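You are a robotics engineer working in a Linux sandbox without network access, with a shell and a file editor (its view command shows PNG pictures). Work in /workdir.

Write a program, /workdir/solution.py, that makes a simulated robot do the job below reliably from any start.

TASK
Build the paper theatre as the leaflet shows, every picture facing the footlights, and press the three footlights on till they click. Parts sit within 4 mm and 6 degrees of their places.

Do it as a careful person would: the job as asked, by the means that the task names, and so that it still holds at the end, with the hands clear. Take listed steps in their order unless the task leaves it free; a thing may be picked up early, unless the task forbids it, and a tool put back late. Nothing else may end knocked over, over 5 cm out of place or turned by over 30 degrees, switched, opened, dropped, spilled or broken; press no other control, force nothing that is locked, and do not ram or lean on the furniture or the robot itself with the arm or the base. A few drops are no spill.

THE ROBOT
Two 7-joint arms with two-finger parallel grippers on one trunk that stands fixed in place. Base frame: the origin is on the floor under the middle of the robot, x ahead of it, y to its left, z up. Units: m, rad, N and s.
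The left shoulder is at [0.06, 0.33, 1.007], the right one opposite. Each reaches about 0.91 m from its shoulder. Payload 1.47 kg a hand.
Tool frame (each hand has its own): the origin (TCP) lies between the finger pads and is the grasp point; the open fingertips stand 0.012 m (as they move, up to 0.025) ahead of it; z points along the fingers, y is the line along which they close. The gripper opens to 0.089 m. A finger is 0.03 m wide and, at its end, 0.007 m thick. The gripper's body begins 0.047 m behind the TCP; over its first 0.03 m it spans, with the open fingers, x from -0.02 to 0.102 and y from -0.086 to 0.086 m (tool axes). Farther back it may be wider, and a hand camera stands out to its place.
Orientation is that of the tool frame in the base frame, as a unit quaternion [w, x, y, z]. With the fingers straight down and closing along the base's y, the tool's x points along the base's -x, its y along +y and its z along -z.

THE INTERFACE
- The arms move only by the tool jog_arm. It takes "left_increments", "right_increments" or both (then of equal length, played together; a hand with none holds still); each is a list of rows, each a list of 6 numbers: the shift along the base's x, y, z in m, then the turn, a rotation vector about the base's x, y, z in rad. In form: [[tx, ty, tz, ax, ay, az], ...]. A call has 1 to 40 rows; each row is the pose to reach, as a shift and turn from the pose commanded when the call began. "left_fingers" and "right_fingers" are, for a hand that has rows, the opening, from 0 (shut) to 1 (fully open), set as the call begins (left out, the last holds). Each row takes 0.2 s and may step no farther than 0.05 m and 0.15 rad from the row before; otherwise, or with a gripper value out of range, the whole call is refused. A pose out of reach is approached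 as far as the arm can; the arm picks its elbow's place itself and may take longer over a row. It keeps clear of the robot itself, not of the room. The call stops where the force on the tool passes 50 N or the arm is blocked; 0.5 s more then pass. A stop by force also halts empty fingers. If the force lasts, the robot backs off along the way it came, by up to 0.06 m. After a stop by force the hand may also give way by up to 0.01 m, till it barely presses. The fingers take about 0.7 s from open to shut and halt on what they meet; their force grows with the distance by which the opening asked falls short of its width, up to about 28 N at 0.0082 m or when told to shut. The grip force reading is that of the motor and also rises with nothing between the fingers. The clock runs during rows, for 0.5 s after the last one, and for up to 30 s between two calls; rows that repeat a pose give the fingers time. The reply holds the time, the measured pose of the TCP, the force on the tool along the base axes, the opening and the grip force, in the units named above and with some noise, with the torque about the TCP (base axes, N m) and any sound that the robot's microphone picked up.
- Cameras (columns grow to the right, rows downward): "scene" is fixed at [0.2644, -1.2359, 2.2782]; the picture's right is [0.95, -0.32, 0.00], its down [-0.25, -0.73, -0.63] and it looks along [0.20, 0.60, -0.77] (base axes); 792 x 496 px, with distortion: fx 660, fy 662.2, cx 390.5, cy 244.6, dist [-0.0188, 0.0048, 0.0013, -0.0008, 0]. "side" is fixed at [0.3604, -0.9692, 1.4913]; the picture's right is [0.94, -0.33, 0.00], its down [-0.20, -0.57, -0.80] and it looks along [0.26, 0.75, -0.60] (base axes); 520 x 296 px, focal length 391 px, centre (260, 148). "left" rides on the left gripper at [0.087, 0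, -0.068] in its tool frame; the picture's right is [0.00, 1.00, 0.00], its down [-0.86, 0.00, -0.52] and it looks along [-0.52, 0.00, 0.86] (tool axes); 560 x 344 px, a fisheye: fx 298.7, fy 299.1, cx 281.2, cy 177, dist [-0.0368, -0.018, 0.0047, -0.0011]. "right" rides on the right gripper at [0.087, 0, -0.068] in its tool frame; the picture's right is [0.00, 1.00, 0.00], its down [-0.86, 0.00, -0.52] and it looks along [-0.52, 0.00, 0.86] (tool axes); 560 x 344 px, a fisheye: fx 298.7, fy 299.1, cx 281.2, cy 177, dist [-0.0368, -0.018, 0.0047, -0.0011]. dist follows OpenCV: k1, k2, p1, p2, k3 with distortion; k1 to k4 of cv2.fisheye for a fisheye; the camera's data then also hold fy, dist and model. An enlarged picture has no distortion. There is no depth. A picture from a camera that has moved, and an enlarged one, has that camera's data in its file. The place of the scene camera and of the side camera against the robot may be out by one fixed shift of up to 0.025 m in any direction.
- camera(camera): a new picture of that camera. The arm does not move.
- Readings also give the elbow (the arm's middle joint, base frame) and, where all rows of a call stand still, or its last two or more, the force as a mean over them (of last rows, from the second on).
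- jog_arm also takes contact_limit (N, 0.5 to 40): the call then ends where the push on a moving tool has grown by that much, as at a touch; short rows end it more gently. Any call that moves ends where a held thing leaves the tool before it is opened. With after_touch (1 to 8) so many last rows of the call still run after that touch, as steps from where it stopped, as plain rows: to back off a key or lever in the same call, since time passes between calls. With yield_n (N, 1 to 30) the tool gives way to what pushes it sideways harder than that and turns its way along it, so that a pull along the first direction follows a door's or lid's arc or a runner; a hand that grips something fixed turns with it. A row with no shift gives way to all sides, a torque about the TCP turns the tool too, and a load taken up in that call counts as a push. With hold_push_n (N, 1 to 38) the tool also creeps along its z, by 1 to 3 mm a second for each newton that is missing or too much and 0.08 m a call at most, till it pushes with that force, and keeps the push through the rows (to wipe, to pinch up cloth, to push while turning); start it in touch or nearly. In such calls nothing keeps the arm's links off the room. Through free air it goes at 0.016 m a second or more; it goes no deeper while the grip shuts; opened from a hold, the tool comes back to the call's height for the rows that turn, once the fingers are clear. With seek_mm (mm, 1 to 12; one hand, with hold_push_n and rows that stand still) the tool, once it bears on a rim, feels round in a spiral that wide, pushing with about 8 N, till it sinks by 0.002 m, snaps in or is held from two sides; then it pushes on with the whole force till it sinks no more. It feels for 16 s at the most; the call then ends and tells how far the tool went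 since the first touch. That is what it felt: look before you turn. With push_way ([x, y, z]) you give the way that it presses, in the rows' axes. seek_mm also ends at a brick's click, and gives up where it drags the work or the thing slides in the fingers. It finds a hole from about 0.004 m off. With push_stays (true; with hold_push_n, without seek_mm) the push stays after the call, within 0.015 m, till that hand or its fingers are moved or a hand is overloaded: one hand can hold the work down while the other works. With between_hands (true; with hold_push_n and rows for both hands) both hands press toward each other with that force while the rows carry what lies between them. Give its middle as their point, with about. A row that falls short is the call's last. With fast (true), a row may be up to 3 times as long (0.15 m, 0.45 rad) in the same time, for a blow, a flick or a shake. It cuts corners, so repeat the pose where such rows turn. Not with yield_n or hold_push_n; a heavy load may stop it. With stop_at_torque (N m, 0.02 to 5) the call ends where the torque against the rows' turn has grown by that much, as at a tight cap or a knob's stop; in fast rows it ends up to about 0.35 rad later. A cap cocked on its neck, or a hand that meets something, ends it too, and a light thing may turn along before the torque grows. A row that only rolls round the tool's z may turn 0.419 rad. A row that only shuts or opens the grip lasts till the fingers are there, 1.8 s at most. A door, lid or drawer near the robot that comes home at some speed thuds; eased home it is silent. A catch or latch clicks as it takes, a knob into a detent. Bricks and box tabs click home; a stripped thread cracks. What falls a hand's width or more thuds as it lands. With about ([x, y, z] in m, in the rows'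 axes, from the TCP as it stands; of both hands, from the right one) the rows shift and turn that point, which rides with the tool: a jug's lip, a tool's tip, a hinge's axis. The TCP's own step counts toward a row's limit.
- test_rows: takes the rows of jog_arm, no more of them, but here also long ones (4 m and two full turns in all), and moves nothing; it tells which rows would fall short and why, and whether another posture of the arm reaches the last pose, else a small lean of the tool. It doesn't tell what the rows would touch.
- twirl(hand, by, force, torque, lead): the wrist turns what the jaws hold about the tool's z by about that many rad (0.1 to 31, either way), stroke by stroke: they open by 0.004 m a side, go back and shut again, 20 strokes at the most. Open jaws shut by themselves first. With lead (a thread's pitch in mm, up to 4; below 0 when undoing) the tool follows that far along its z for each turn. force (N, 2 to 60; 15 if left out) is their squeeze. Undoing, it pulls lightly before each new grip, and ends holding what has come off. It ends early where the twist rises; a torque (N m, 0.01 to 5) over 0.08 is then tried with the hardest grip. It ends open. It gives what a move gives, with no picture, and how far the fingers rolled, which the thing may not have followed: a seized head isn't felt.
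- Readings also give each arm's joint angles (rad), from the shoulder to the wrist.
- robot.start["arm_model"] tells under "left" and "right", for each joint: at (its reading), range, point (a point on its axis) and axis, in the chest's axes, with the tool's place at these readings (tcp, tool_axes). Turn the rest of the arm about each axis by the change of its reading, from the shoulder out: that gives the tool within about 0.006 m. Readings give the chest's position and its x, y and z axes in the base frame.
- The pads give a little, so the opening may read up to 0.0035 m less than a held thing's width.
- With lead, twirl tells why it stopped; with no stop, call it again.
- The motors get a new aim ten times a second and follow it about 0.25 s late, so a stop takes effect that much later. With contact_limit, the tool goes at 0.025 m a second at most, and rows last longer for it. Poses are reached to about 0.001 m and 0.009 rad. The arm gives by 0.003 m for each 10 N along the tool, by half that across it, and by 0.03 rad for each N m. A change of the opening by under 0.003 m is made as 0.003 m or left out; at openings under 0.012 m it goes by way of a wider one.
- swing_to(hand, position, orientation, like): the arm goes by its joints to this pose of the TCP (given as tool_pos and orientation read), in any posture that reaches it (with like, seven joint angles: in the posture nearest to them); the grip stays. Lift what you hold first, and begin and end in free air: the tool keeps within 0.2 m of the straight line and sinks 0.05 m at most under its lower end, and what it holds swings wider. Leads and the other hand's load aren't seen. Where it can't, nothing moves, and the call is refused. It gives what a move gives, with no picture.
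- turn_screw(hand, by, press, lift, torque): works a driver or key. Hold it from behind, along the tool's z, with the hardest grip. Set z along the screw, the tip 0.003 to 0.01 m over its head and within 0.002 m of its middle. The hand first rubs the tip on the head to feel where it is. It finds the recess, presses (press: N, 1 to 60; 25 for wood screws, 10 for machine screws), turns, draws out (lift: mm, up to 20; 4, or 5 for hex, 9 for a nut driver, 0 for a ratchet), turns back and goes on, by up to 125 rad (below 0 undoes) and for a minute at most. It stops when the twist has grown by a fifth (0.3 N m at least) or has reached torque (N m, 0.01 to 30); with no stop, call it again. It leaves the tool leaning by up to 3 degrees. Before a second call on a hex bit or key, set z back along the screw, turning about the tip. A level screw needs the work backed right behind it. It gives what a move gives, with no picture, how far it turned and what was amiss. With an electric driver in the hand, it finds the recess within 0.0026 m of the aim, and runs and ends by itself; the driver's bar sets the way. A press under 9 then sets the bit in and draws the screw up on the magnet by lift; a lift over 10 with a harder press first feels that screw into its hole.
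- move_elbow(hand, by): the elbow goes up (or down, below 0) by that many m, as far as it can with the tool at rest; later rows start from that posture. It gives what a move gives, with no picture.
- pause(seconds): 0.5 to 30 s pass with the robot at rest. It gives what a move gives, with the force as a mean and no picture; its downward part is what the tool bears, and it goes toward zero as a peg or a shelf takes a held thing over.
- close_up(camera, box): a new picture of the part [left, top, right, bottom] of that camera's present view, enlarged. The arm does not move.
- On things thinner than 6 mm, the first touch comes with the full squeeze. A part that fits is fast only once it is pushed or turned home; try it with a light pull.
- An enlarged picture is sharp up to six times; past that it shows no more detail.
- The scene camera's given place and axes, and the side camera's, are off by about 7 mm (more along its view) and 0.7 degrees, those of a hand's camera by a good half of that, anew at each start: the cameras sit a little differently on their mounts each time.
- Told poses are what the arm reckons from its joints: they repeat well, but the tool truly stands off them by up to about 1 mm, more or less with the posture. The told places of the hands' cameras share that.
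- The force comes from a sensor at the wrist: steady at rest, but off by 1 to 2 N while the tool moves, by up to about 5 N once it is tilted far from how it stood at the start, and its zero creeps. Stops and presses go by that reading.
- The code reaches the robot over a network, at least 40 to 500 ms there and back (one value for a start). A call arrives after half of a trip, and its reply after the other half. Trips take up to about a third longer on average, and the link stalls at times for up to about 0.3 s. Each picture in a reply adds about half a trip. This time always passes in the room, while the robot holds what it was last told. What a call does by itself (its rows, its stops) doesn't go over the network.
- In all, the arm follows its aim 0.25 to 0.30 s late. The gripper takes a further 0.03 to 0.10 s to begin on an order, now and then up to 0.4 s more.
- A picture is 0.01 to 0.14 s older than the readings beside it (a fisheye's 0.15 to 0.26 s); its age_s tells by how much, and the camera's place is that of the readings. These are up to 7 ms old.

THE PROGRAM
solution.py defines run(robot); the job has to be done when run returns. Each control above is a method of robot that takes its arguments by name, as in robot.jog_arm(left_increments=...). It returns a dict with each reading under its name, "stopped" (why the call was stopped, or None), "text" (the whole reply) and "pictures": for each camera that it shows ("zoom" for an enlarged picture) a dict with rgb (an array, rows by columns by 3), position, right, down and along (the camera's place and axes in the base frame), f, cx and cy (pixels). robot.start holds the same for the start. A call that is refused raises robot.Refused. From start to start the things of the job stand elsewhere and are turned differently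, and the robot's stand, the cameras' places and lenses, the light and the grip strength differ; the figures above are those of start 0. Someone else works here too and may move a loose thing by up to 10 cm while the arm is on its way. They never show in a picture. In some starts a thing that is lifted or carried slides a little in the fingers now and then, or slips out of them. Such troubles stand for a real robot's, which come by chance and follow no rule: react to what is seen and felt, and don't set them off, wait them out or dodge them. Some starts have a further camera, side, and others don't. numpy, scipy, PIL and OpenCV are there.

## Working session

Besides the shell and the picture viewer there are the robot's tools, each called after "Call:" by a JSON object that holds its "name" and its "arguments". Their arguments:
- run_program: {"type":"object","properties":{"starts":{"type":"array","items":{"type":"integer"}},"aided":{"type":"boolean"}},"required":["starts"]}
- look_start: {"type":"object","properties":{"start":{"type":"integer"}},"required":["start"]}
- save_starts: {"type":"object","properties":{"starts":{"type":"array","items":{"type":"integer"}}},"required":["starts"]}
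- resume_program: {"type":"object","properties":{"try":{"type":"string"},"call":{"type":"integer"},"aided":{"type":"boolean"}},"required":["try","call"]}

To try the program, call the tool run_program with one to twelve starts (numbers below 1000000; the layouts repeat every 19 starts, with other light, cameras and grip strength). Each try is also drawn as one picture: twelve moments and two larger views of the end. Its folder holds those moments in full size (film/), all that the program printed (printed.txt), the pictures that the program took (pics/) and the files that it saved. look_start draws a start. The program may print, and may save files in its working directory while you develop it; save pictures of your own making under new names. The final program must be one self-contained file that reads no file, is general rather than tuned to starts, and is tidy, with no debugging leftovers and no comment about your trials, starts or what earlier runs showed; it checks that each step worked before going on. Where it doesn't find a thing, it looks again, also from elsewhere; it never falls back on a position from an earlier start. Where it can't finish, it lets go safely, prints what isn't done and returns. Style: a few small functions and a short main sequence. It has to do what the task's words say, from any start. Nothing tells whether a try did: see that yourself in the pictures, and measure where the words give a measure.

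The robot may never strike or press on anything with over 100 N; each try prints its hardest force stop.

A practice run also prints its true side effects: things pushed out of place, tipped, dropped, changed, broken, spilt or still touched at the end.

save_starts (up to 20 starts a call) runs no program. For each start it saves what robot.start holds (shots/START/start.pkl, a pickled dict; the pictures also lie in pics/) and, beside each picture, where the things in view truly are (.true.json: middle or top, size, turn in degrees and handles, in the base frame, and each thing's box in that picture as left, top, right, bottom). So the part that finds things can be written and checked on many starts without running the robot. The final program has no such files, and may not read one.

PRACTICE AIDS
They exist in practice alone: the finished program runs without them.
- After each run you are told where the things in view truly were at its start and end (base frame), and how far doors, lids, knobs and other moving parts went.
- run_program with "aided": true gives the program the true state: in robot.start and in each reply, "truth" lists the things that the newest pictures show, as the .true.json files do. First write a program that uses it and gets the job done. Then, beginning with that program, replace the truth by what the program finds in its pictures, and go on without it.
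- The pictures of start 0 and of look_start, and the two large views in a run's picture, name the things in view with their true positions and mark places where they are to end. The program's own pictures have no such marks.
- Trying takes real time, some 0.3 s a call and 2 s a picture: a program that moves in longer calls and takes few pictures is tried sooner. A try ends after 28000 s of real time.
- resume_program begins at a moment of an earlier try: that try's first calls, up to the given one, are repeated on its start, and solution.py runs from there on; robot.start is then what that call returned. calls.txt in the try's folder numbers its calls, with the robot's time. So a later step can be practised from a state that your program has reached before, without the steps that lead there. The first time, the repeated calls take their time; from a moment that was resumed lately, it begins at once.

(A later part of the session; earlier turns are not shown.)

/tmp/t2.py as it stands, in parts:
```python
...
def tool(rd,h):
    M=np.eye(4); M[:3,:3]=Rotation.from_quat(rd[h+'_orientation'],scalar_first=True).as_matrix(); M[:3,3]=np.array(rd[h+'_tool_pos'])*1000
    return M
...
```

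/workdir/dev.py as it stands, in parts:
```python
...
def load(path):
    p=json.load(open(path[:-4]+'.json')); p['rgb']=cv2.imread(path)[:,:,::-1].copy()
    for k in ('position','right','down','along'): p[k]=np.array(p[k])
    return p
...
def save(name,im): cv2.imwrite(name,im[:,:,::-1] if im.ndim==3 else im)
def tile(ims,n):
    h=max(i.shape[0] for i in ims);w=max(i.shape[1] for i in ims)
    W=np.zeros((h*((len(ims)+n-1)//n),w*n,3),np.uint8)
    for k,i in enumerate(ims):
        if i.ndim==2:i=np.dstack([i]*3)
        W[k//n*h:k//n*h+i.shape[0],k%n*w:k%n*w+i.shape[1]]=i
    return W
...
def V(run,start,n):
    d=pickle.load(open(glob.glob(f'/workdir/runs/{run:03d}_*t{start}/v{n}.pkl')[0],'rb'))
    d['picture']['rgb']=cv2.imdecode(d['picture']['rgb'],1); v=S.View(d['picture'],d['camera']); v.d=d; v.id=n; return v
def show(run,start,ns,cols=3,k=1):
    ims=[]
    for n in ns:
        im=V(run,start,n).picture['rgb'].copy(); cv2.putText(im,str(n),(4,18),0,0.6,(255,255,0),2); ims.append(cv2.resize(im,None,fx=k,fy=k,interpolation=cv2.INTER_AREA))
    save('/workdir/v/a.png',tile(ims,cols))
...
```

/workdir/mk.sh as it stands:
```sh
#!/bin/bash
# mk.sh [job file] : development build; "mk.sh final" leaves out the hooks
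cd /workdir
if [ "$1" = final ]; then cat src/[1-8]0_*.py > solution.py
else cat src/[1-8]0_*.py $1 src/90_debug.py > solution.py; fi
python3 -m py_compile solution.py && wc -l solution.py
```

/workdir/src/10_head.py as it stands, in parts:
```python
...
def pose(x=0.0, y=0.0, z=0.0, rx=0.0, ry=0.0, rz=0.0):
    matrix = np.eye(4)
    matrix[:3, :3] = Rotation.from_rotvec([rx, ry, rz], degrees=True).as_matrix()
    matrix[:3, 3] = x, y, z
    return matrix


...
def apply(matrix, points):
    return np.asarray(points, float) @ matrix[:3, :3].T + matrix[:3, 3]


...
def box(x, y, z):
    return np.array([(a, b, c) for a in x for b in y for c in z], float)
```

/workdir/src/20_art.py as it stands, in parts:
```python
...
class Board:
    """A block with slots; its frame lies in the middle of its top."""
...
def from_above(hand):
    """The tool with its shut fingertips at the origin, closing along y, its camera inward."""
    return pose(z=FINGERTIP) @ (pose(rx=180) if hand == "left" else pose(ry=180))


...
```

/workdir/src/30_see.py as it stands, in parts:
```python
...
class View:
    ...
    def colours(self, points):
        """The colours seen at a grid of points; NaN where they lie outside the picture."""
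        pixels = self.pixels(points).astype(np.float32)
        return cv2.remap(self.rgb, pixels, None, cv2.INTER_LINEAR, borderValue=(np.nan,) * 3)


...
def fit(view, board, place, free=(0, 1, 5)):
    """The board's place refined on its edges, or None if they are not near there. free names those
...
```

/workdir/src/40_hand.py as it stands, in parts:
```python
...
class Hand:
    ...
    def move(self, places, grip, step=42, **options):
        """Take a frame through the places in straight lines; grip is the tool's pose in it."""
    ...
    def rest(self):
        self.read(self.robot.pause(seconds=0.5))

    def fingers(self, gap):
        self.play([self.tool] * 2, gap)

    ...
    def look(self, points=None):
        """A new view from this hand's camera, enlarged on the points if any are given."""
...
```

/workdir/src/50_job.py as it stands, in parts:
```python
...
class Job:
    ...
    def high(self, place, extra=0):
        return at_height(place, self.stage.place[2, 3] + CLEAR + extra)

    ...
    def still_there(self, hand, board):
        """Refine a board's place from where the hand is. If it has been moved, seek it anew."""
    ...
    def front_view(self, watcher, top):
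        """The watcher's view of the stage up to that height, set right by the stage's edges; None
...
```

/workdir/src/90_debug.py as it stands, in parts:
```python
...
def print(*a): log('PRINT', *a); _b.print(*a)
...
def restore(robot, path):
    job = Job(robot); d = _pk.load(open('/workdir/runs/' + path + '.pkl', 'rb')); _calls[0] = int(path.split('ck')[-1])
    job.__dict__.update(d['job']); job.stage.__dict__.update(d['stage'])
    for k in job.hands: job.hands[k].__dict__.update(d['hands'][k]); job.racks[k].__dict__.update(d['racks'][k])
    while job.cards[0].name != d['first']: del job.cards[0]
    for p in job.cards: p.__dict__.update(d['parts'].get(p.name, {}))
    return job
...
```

View /workdir/v/leaf1.png

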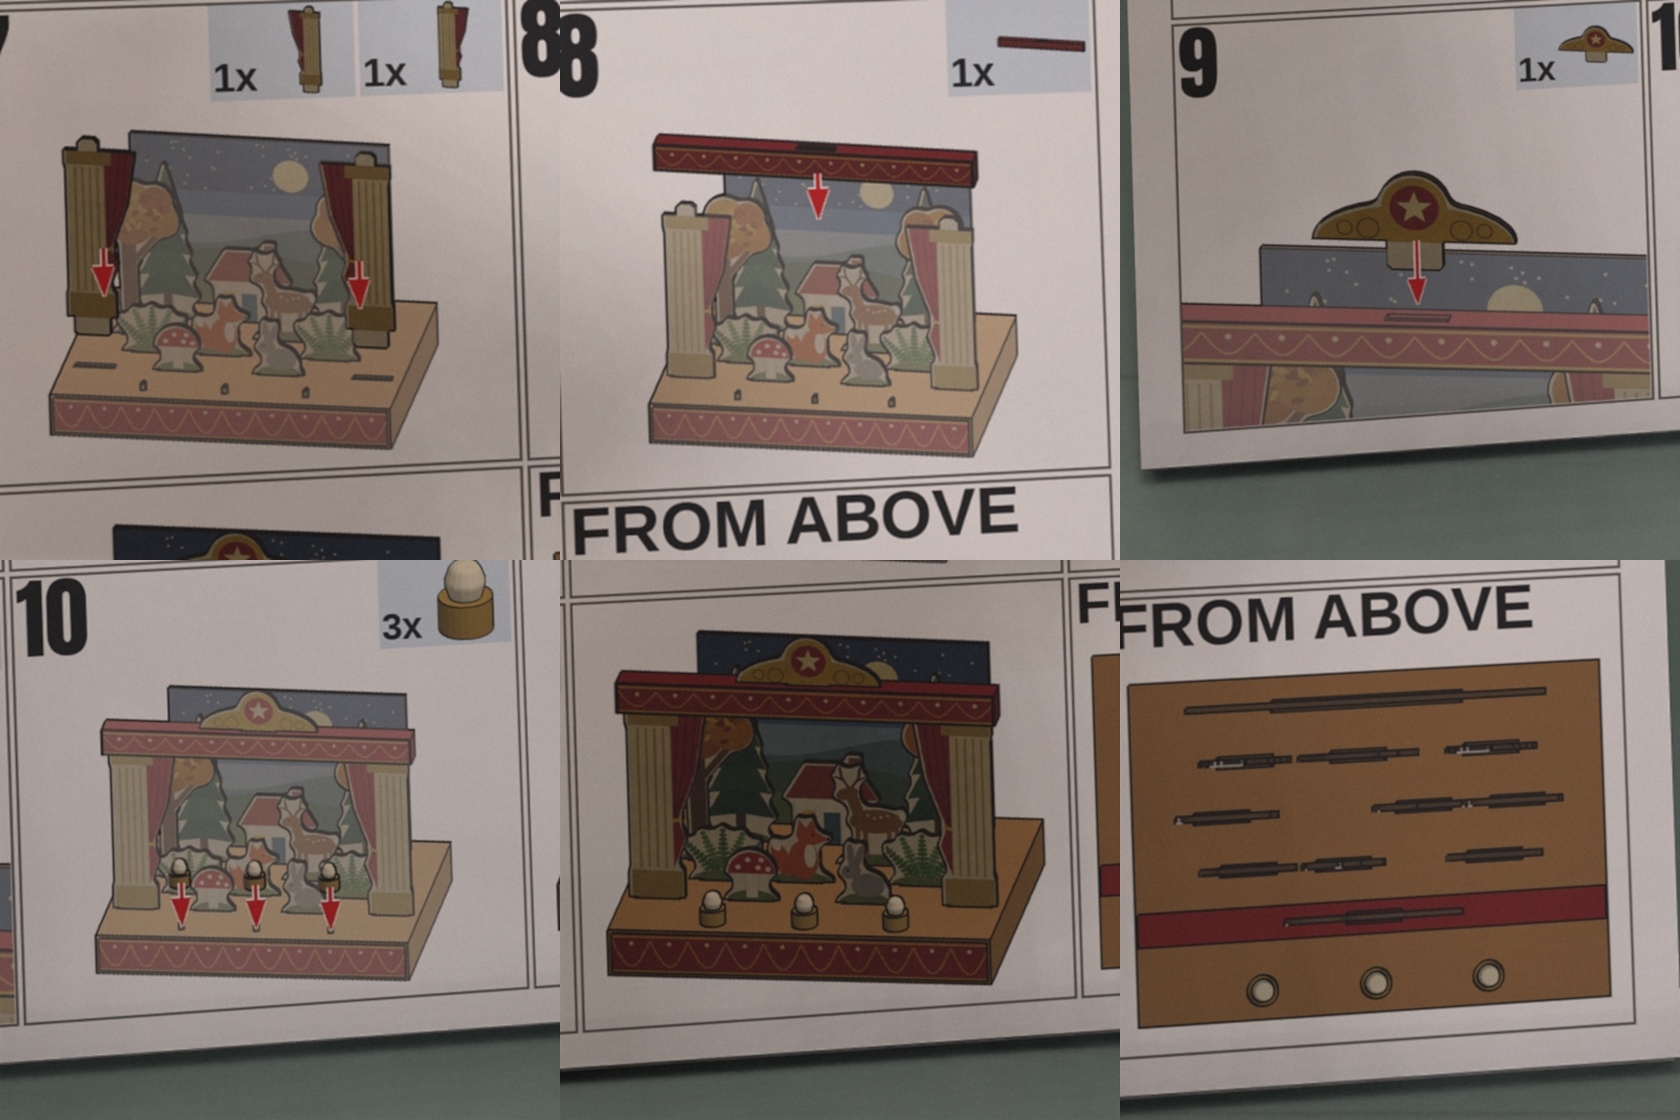

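View /workdir/v/leaf0.png

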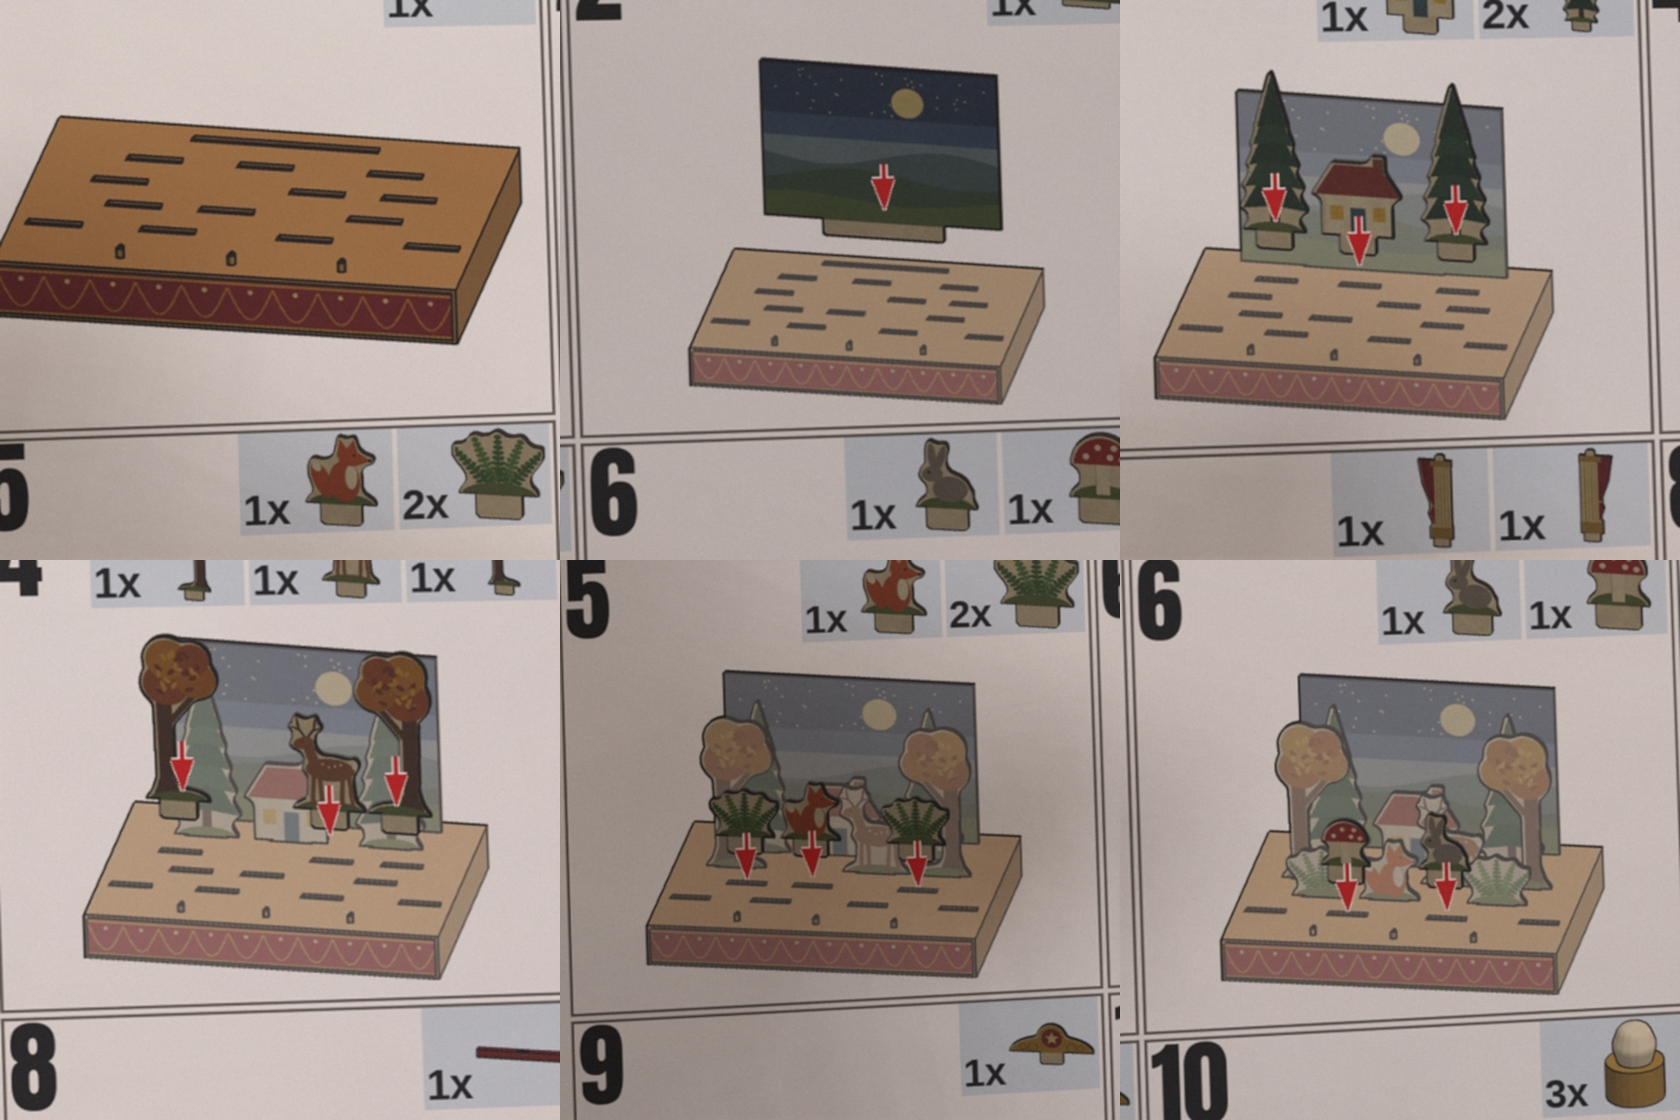

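```bash
cd /workdir; ls runs; ls runs/018_start14 | head -20; cat design.py; tail -30 runs/018_start14/log.txt | cut -c1-250
```

```text
002_start3
003_start3
004_start11
005_start11
006_start11
007_start5
008_start11
009_start0
009_start4
009_start7
010_start0
010_start11
010_start7
011_start8
012_start0
012_start11
013_start11
014_start0
014_start11
014_start2
014_start7
015_start0
015_start11
015_start8
016_start0
016_start3
016_start8
017_start17
017_start4
017_start9
018_start14
018_start15
018_start4
calls.txt
ck108.pkl
ck129.pkl
ck149.pkl
ck169.pkl
ck189.pkl
ck209.pkl
ck230.pkl
ck256.pkl
ck276.pkl
ck297.pkl
ck317.pkl
ck337.pkl
ck357.pkl
ck66.pkl
ck86.pkl
film
film.png
log.txt
pics
import sys; sys.path+=['/workdir/src']
from shapes import *; from vis0 import pose,apply,inv
import json
CL={n:cloud(n) for n in OUT}
def half(x,s,w):
    a=abs(x); h=np.full(x.shape,-99.)
    def put(m,v): h[m]=np.maximum(h,v)[m]
    o=(w-3)/2
    put((a<16)&(s>-1)&(s<41),8.5+o)
    hull=np.interp(s,[0,9.5,57,70],[8.5,15.5,33,35])
    put((a<16)&(s>0)&(s<70),8.5+o+(hull-8.5)*np.clip((16-a)/8,0,1))
    put((a<14.5)&(s>40)&(s<72),23+o)
    put((a<7.5)&(s>56)&(s<110),np.interp(s,[56,60.5,63,110],[33,52,54,42])+o*0.7)
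    put((s>70)&(a<np.interp(s,[70,80,170],[21,24,39])),np.interp(s,[70,80,150,185],[45,51,49,40]))
    put((x>-63)&(x<0)&(s>104)&(s<147),17)
    put(np.hypot(x-87,s-100)<19,13)
    return h
def grip(gx,gz,lean,side):
    # tip frame in card frame: lean>0 = hand toward +u ; side=+1 camera toward +u
    m=np.eye(4); m[:3,:3]=[[side,0,0],[0,-side,0],[0,0,-1]]
    return pose(gx,0,gz,0,lean,0)@m
def pen(T,pts,w):
    if not len(pts): return -99
    p=apply(inv(T),pts); return (half(p[:,0],-p[:,2],w)+1.5-abs(p[:,1])).max()
def wrist(T,h):
    S=np.array([60,330 if h=='L' else -330,1007]); z=T[:3,2]; d=S-(T[:3,3]-271.5*z); al=d@z
    return np.hypot(al,np.sqrt(d@d-al*al)-76)
LAY=[]
for s in range(19):
    th=json.load(open(f'shots/{s}/pics/000_scene.true.json'))['things']
    g=lambda n:[t for t in th if t['name'].startswith(n)][0]
    L=pose(*np.array(g('deer')['centre'][:2])*1000,760,0,0,g('deer')['yaw'])@pose(1,30); Rr=pose(*np.array(g('toad')['centre'][:2])*1000,760,0,0,g('toad')['yaw'])@pose(0,32.5)
    edge=500 if L[0,3]>660 else 450
    LAY.append(dict(L=L,R=Rr,S=pose(edge+95,(L[1,3]+Rr[1,3])/2,770,0,0,-90)))
def study(i,gx,gz,lean,side,pitch=0,up=0,ppitch=0):
    n,h,r,st=PARTS[i]; G=grip(gx,gz,lean,side); z=143 if n=='crest' else 0
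    on=np.vstack([np.zeros((0,3))]+[apply(pose(*p[3],-7,-1.7)@pose(0,0,7),CL[p[0]]) for p in PARTS[:i]])
    rk=np.vstack([np.zeros((0,3))]+[apply(pose(*p[2],-7,2 if p[0] in('backdrop','lpillar','roak') else 0)@pose(0,0,7),CL[p[0]]) for p in PARTS[i+1:] if p[1]==h])
    A=pose(*r,-7,ppitch)@pose(0,0,7)@G; B=pose(*st,z,pitch)@pose(0,0,up)@G
    p=apply(inv(G),CL[n]); area=4*((abs(p[:,0])<15)&(p[:,2]<-1.5)&(p[:,2]>-39)).sum()
    print(f'{n:9s}{h} g({gx},{gz}) lean {lean:3d} side {side:2d} area {area:4d} | pen rack {pen(A,rk,12):5.1f} stage {pen(B,on,3):5.1f} open {pen(B,on,8):5.1f} | reach pick {max(wrist(pose(z=16)@l[h]@A,h) for l in LAY):.0f} place {max(wrist(pose(z=18-up)@l["S"]@B,h) for l in LAY):.0f}')
if __name__=='__main__':
    for l in LAY: print(np.round([l['L'][0,3],l['L'][1,3],l['R'][0,3],l['R'][1,3],l['L'][1,3]-l['R'][1,3]-250]),end=' ')
    print()
    for a in (-30,-40,-50): study(0,0,108,a,1,ppitch=2)
    for a in (0,10): study(1,8,47,a,-1,11,11)
    for a in (0,-20,-35): study(2,0,90,a,1)
    for a in (0,-15,-30,-40): study(3,0,90,a,-1,ppitch=2)
    for a in (-20,-35,-50): study(4,-10,50,a,1,1.5,0,2)
    for a in (-35,-45,-50): study(5,0,98,a,1,1,0,2)
    for a in (-10,0,15,30): study(6,0,96,a,-1,1,0,2)
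    for a in (-10,-20,-30): study(7,4,29,a,1,1,0,2)
    for a in (-35,-45,-55): study(8,-8,22,a,1,1,0,2)
    for a in (35,45,55): study(9,8,22,a,-1,1,0,2)
    for a in (0,15,25): study(10,0,20,a,-1,1,0,2)
    for a in (-20,-30,-40): study(11,-1,26,a,1,1,0,2)
    for a in (0,-20,-30): study(12,3,108,a,1,0,0,2)
    for a in (-10,0,15,30): study(13,-3,108,a,-1,0,0,2)
    for a in (-20,-30,-45): study(14,0,17,a,1,0,0,2)
def sweep(i,gx,gz,lean,side,pitch=0,up=0,w=8):
    n,h,r,st=PARTS[i]; G=grip(gx,gz,lean,side); out=[]
    for p in PARTS[:i]:
        on=apply(pose(*p[3],0),CL[p[0]])
        a=max(pen(pose(*st,-3,pitch)@pose(0,0,3+up+l)@G,on,w) for l in range(0,130,2))
        if a>-6: out.append(f'{p[0]} {a:.1f}')
    B=pose(*st,0,pitch)@G
    print(f'{n:9s}{h} g({gx},{gz}) lean {lean} pitch {pitch} up {up}: reach {max(wrist(pose(z=18)@l["S"]@B,h) for l in LAY):.0f}',*out,sep=' | ')
   fit v75 stage from [550.28, -94.07, 770.51, -0.0, -0.0, -90.25] moved [-0.36, 0.12, -0.41, 0.0, 0.0, -0.09]
HELD right pillar 0.84 [1.49, -0.0, -1.49, 0.0, -0.6, -0.0]
  #352 t677.6 r insert/put n2 at [514.6, -185.1, 922.6] e [0.7, -0.3, -0.0, -0.1, -0.3, -0.1] F [0.5, 0.1, -0.1] gap 2.6 25.3 q7 -1.4 
  #353 t680.2 r insert/put n9 at [514.0, -184.8, 904.3] e [0.1, 0.0, -0.3, -0.1, 0.3, -0.1] F [1.4, -0.5, -0.1] gap 3.3 25.1 q7 -1.4 
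IN [0.24, -0.65, -0.34, -0.33, -0.11, -0.07]
  #354 t681.4 r fingers/put n2 at [513.7, -183.8, 904.4] e [-0.3, 1.0, 0.1, 0.2, -0.0, -0.0] F [1.1, 0.1, 0.1] gap 7.9 0.0 q7 -1.4 
  #355 t683.2 r put n5 at [513.6, -184.6, 941.7] e [-0.3, -0.8, 0.8, -0.0, -0.0, -0.0] F [0.8, 0.2, -0.1] gap 7.9 0.1 q7 -1.3 
  #356 t685.4 r put n7 at [549.7, -261.4, 953.8] e [0.1, -0.4, -1.3, 0.2, 0.0, 0.1] F [0.6, 0.2, 0.2] gap 7.9 0.0 q7 -1.6 
  #357 view 76 l front_view/put (560, 560)
   fit v76 stage from [550.28, -94.07, 770.51, -0.0, -0.0, -90.25] moved [-0.44, 0.06, -0.37, 0.0, 0.0, -0.07]
SEATED right pillar 0.85 [-0.5, 0.0, 0.0, 0.0, -0.4, 0.0]
===== crest 357
Traceback (most recent call last):
  File "solution.py", line 830, in run
    try: _run(_Spy(robot))
         ~~~~^^^^^^^^^^^^^
  File "solution.py", line 766, in run
    build(job)
    ~~~~~^^^^^
  File "solution.py", line 757, in build
    job.install(job.cards[0])
    ~~~~~~~~~~~^^^^^^^^^^^^^^
  File "solution.py", line 818, in _install
    return _install0(s, part)
  File "solution.py", line 750, in install
    raise Trouble('end')
<run_path>.Trouble: end

PRINT <run_path>.Trouble: end
real 983 cpu 36
```

```bash
cd /workdir && python3 - <<'E'
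import json,numpy as np
for s in range(19):
    th=json.load(open(f'shots/{s}/pics/000_scene.true.json'))['things']
    print(s,[round(t['yaw']) for t in th])
print([t['name'] for t in th])
E
cat > e.py <<'E'
FROM=14
def run(robot):
    job=restore(robot,'018_start14/ck357')
    hand,watcher=job.hands['right'],job.hands['left']
    rack=job.racks['right']
    beam=Board('beam','red',(228,16),[(0,0)],tint=(1,-1.3,0))
    grip=pose(0,0,-15)@from_above('right')
    beam.place=rack.place@pose(0,35,20)
    hand.move([job.high(beam.place)],grip,gap=60)
    job.still_there(hand,rack)
    beam.place=rack.place@pose(0,35,20)
    v=hand.look(apply(beam.place,beam.corners*(1.1,4,1)))
    src=fit(v,beam,beam.place)
    hand.fingers(36)
    hand.move([src@pose(z=25)],grip)
    hand.move([src],grip,contact_limit=6)
    hand.fingers(0)
    hand.look()
    hand.move([job.high(src,30)],grip)
    seat=job.stage.place@pose(0,-36,143)
    hand.move([job.high(seat,30)],grip)
    hand.move([seat@pose(z=22)],grip)
    hand.rest()
    hand.look()
    hand.look(apply(job.stage.place,job.stage.corners))
    job.front_view(watcher,180)
    watcher.look(apply(seat,box((-114,0),(0,),(-20,30))))
    watcher.look(apply(seat,box((114,0),(0,),(-20,30))))
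    p=seat@pose(0,0,110,rx=-50)
    hand.move([seat@pose(z=110),p],grip)
    p=hand.tool@inv(grip)
    watcher.look(apply(p,box((-114,114),(-8,8),(-20,0))))
    watcher.look(apply(p,box((-114,-70),(-8,8),(-20,0))))
    hand.move([seat@pose(z=110)],grip)
E
./mk.sh e.py
```

```text
0 [90, -90, -90, -80, -80, -80, -90, -90, -90, -80, -90, -80, -90, -90, -80, -90]
1 [88, -90, -90, -83, -83, -83, -90, -90, -90, -83, -90, -83, -90, -90, -83, -90]
2 [-13, -90, -90, -91, -91, -91, -90, -90, -90, -91, -90, -91, -90, -90, -91, -90]
3 [-85, -90, -90, -85, -85, -85, -90, -90, -90, -85, -90, -85, -90, -90, -85, -90]
4 [-85, -90, -90, -87, -87, -87, -90, -90, -90, -87, -90, -87, -90, -90, -87, -90]
5 [-6, -90, -90, -90, -90, -90, -90, -90, -90, -90, -90, -90, -90, -90, -90, -90]
6 [164, -89, -89, -94, -94, -94, -89, -89, -89, -94, -89, -94, -89, -89, -94, -89]
7 [-173, -88, -88, -88, -88, -88, -88, -88, -88, -88, -88, -88, -88, -88, -88, -88]
8 [-93, -90, -90, -90, -90, -90, -90, -90, -90, -90, -90, -90, -90, -90, -90, -90]
9 [-86, -93, -93, -80, -80, -80, -93, -93, -93, -80, -93, -80, -93, -93, -80, -93]
10 [-3, -90, -90, -99, -99, -99, -90, -90, -90, -99, -90, -99, -90, -90, -99, -90]
11 [-94, -94, -94, -92, -92, -92, -94, -94, -94, -92, -94, -92, -94, -94, -92, -94]
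12 [164, -90, -90, -90, -90, -90, -90, -90, -90, -90, -90, -90, -90, -90, -90, -90]
13 [9, -90, -90, -86, -86, -86, -90, -90, -90, -86, -90, -86, -90, -90, -86, -90]
14 [-97, -90, -90, -91, -91, -91, -90, -90, -90, -91, -90, -91, -90, -90, -91, -90]
15 [-89, -89, -89, -90, -90, -90, -89, -89, -89, -90, -89, -90, -89, -89, -90, -89]
16 [15, -90, -90, -88, -88, -88, -90, -90, -90, -88, -90, -88, -90, -90, -88, -90]
17 [-96, -90, -90, -93, -93, -93, -90, -90, -90, -93, -90, -93, -90, -90, -93, -90]
18 [-93, -90, -90, -83, -83, -83, -90, -90, -90, -83, -90, -83, -90, -90, -83, -90]
['theatre stage', 'night sky backdrop', 'pine cut-out', 'pine cut-out', 'cottage cut-out', 'left oak cut-out', 'right oak cut-out', 'deer cut-out', 'fern cut-out', 'fern cut-out', 'fox cut-out', 'toadstool cut-out', 'hare cut-out', 'left curtain pillar', 'right curtain pillar', 'star crest']
866 solution.py
```

Call:
{"name": "resume_program", "arguments": {"try": "018_start14", "call": 357, "aided": true}}

```text
start 14: the program ran to its end; ended at 713 s after 21 calls; force stops 0; side effects: theatre beam is still touched; picture: runs/019_start14/film.png
truly, at the start (base frame, m): theatre stage middle [0.619, -0.091, 0.758], turned -97.0 degrees; night sky backdrop middle [0.718, 0.185, 0.814], turned -90.0 degrees; pine cut-out middle [0.66, 0.26, 0.81], turned -90.0 degrees; pine cut-out middle [0.733, -0.457, 0.81], turned -91.0 degrees; cottage cut-out middle [0.61, -0.305, 0.782], turned -91.0 degrees; left oak cut-out middle [0.736, -0.389, 0.809], turned -91.0 degrees; right oak cut-out middle [0.658, 0.113, 0.809], turned -90.0 degrees; deer cut-out middle [0.595, 0.186, 0.785], turned -90.0 degrees; fern cut-out middle [0.595, 0.26, 0.77], turned -90.0 degrees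; fern cut-out middle [0.608, -0.445, 0.77], turned -91.0 degrees; fox cut-out middle [0.595, 0.11, 0.774], turned -90.0 degrees; toadstool cut-out middle [0.609, -0.375, 0.769], turned -91.0 degrees; hare cut-out middle [0.54, 0.26, 0.773], turned -90.0 degrees; left curtain pillar middle [0.658, 0.183, 0.819], turned -90.0 degrees; right curtain pillar middle [0.738, -0.304, 0.819], turned -91.0 degrees; star crest middle [0.54, 0.155, 0.768], turned -90.0 degrees
truly, at the end (base frame, m): theatre stage middle [0.551, -0.094, 0.758], turned -90.0 degrees; night sky backdrop middle [0.619, -0.094, 0.825], turned -90.0 degrees; pine cut-out middle [0.593, -0.035, 0.821], turned -90.0 degrees; pine cut-out middle [0.593, -0.154, 0.821], turned -90.0 degrees; cottage cut-out middle [0.593, -0.089, 0.793], turned -90.0 degrees; left oak cut-out middle [0.568, -0.025, 0.82], turned -90.0 degrees; right oak cut-out middle [0.567, -0.164, 0.82], turned -90.0 degrees; deer cut-out middle [0.567, -0.12, 0.796], turned -90.0 degrees; fern cut-out middle [0.541, -0.034, 0.781], turned -90.0 degrees; fern cut-out middle [0.541, -0.154, 0.781], turned -90.0 degrees; fox cut-out middle [0.541, -0.08, 0.785], turned -90.0 degrees; toadstool cut-out middle [0.515, -0.055, 0.78], turned -90.0 degrees; hare cut-out middle [0.515, -0.124, 0.784], turned -90.0 degrees; left curtain pillar middle [0.516, -0.008, 0.83], turned -91.0 degrees; right curtain pillar middle [0.515, -0.18, 0.83], turned -90.0 degrees; star crest middle [0.539, 0.155, 0.768], turned -90.0 degrees
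```

```bash
cd /workdir && cut -c1-220 runs/019_start14/log.txt; python3 -c "
from dev import *
show(19,14,range(1,11),3,1)"
```

```text
  #358 t688.4 r  n9 at [673.3, -374.8, 940.0] e [-0.1, 0.6, -0.1, -0.2, 0.0, 0.3] F [0.9, 0.4, 0.0] gap 60.4 0.0 q7 -1.9 
  #359 view 1 r still_there (560, 560)
   fit v1 pale rack from [638.38, -374.88, 759.69, -0.0, -0.0, -90.91] moved [0.37, -0.17, 0.0, 0.0, 0.0, -0.01]
  #360 view 2 r  (560, 560)
   fit v2 beam from [673.2, -375.81, 779.69, -0.0, -0.0, -90.93] moved [-0.24, 0.37, 0.0, 0.0, 0.0, 0.02]
  #361 t690.8 r fingers n2 at [673.1, -374.7, 940.1] e [-0.2, 0.1, 0.1, 0.0, 0.0, -0.0] F [0.6, 0.3, 0.1] gap 36.3 0.1 q7 -1.9 
  #362 t692.6 r  n5 at [674.0, -376.3, 814.1] e [0.4, -0.7, -0.2, 0.2, -0.0, -0.3] F [0.9, 0.5, 0.1] gap 36.3 0.1 q7 -2.0 
  #363 t694.6 r  n2 at [673.9, -375.6, 790.1] e [0.3, -0.0, 0.8, 0.0, -0.0, 0.1] F [0.7, 0.3, 0.2] gap 36.3 0.0 q7 -2.0 
  #364 t696.0 r fingers n2 at [673.9, -375.6, 790.1] e [0.0, 0.0, 0.0, 0.0, 0.0, 0.0] F [0.6, 0.4, 0.6] gap 15.8 27.6 q7 -2.0 
  #365 view 3 r  (344, 560)
  #366 t698.9 r  n9 at [673.1, -374.8, 970.2] e [-0.5, 0.8, 0.1, 0.0, -0.0, 0.1] F [0.7, 0.0, -0.4] gap 15.8 27.6 q7 -1.9 
  #367 t701.5 r  n9 at [514.5, -93.9, 970.4] e [0.2, 0.0, 0.3, -0.1, -0.1, -0.1] F [0.7, 0.1, -0.4] gap 15.8 27.6 q7 -1.2 
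  #368 t702.7 r  n2 at [514.6, -94.0, 944.7] e [0.3, -0.1, -0.4, -0.1, -0.1, -0.1] F [0.8, 0.2, -0.4] gap 15.8 28.1 q7 -1.3 
  #370 view 4 r  (344, 560)
  #371 view 5 r  (560, 560)
  #372 view 6 l front_view (560, 560)
   fit v6 stage from [550.28, -94.07, 770.51, -0.0, -0.0, -90.25] moved [-0.26, 0.19, -0.36, 0.0, 0.0, -0.07]
  #373 view 7 l  (560, 560)
  #374 view 8 l  (560, 560)
  #375 t709.3 r  n14 at [520.6, -95.5, 1031.3] e [0.1, -0.3, 0.6, -0.2, 0.1, 0.0] F [0.7, 0.1, -0.3] gap 15.8 27.5 q7 -1.2 
  #376 view 9 l  (560, 560)
  #377 view 10 l  (560, 560)
  #378 t712.6 r  n9 at [513.7, -93.7, 1032.8] e [-0.6, 0.2, -0.3, 0.0, -0.0, 0.2] F [0.9, 0.4, -0.1] gap 15.8 28.1 q7 -1.2 
real 36 cpu 2
```

View /workdir/v/a.png

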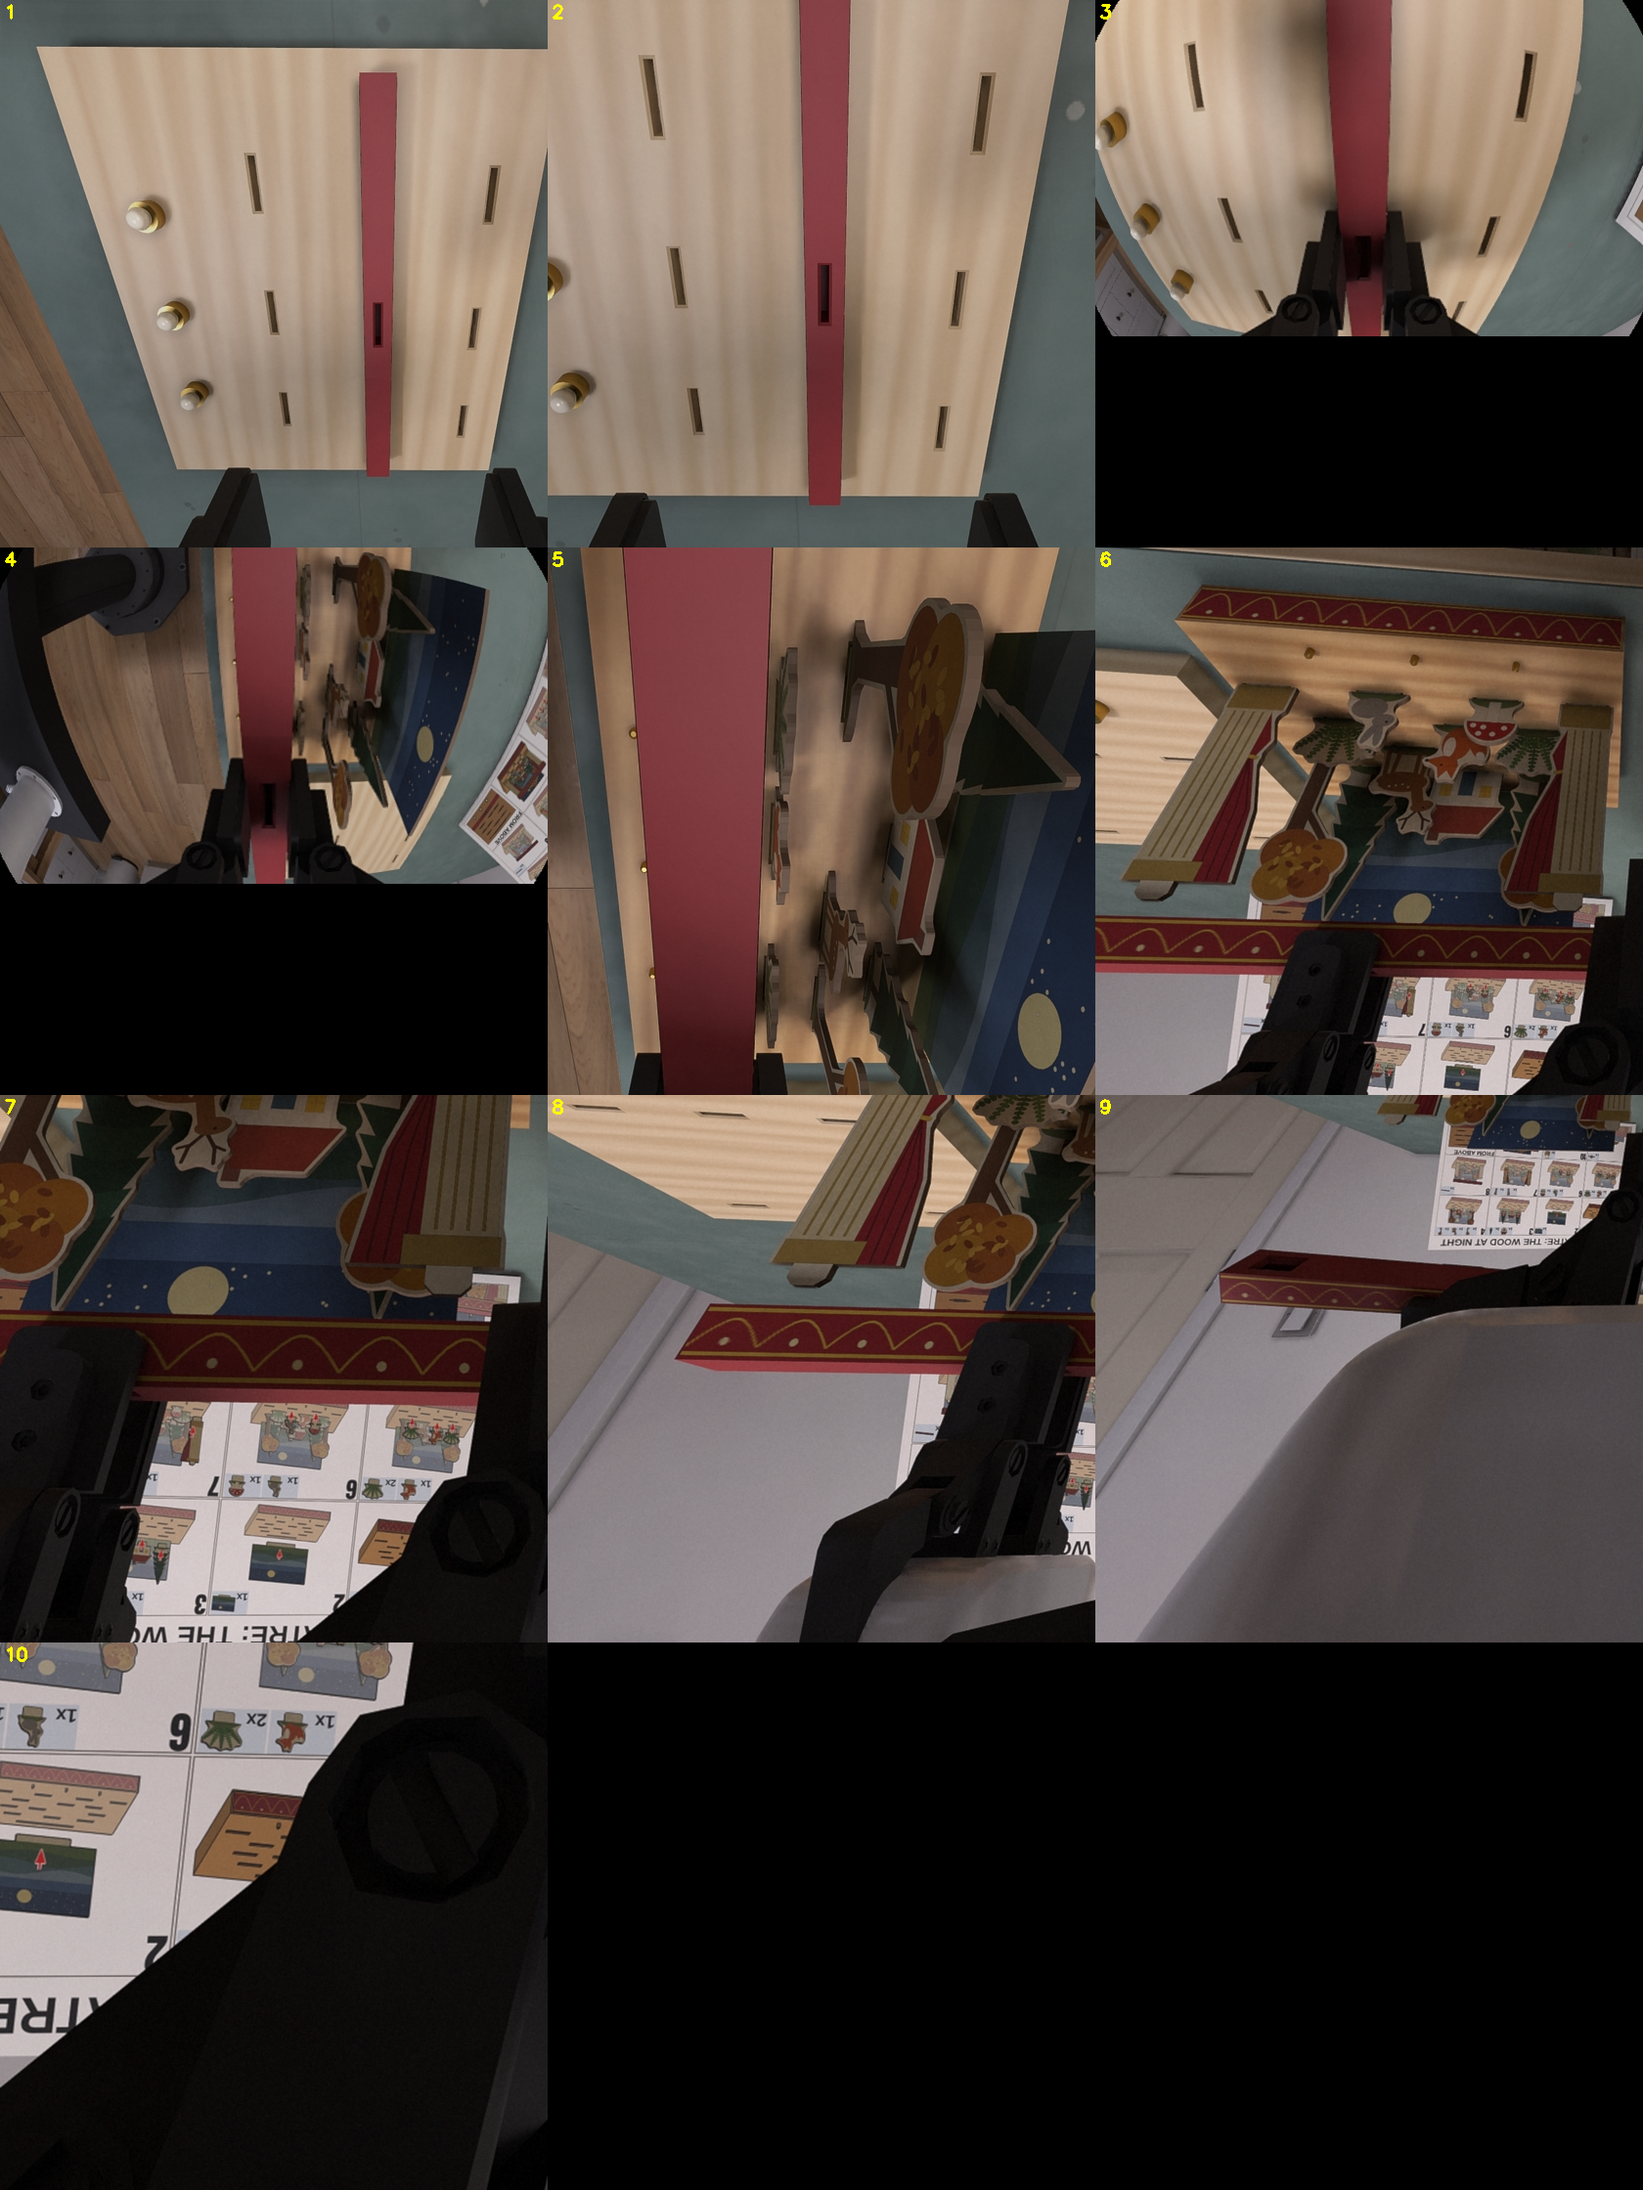

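```bash
cd /workdir && cat > /tmp/a.py <<'E'
from dev import *
from sol import *
stage=pose(550.28,-94.07,770.51,rz=-90.25)
seat=stage@pose(0,-36,143)
def rect(v,place,xs,ys,k,gain=2):
    x,y=np.meshgrid(np.arange(xs[0],xs[1],1/k),np.arange(ys[1],ys[0],-1/k))
    im=np.nan_to_num(v.colours(apply(place,np.dstack([x,y,0*x]))))
    im=np.clip(im*gain,0,255).astype(np.uint8).copy()
    for a in range(int(np.ceil(xs[0]/10))*10,xs[1],10):
        X=int((a-xs[0])*k); cv2.line(im,(X,0),(X,8),(0,255,255)); cv2.putText(im,str(a),(X-10,20),0,0.4,(0,255,255))
    for a in range(int(np.ceil(ys[0]/5))*5,ys[1],5):
        Y=int((ys[1]-a)*k); cv2.line(im,(0,Y),(8,Y),(0,255,255)); cv2.putText(im,str(a),(10,Y+4),0,0.4,(0,255,255))
    return im
p=seat@pose(z=22)@pose(y=-8,rx=90)
a=rect(V(19,14,7),p,(-125,5),(-26,6),12)
b=rect(V(19,14,8),p,(-5,125),(-26,6),12)
q=seat@pose(0,0,110,rx=-50)@pose(z=-20)
c=rect(V(19,14,9),q,(-5,125),(-14,14),12,4)
save('v/a.png',tile([a,b,c],1))
E
PYTHONPATH=. python3 /tmp/a.py
```

```text
Traceback (most recent call last):
  File "/tmp/a.py", line 1, in <module>
    from dev import *
  File "/workdir/dev.py", line 1, in <module>
    import numpy as np, cv2, json, pickle
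ModuleNotFoundError: No module named 'cv2'
```

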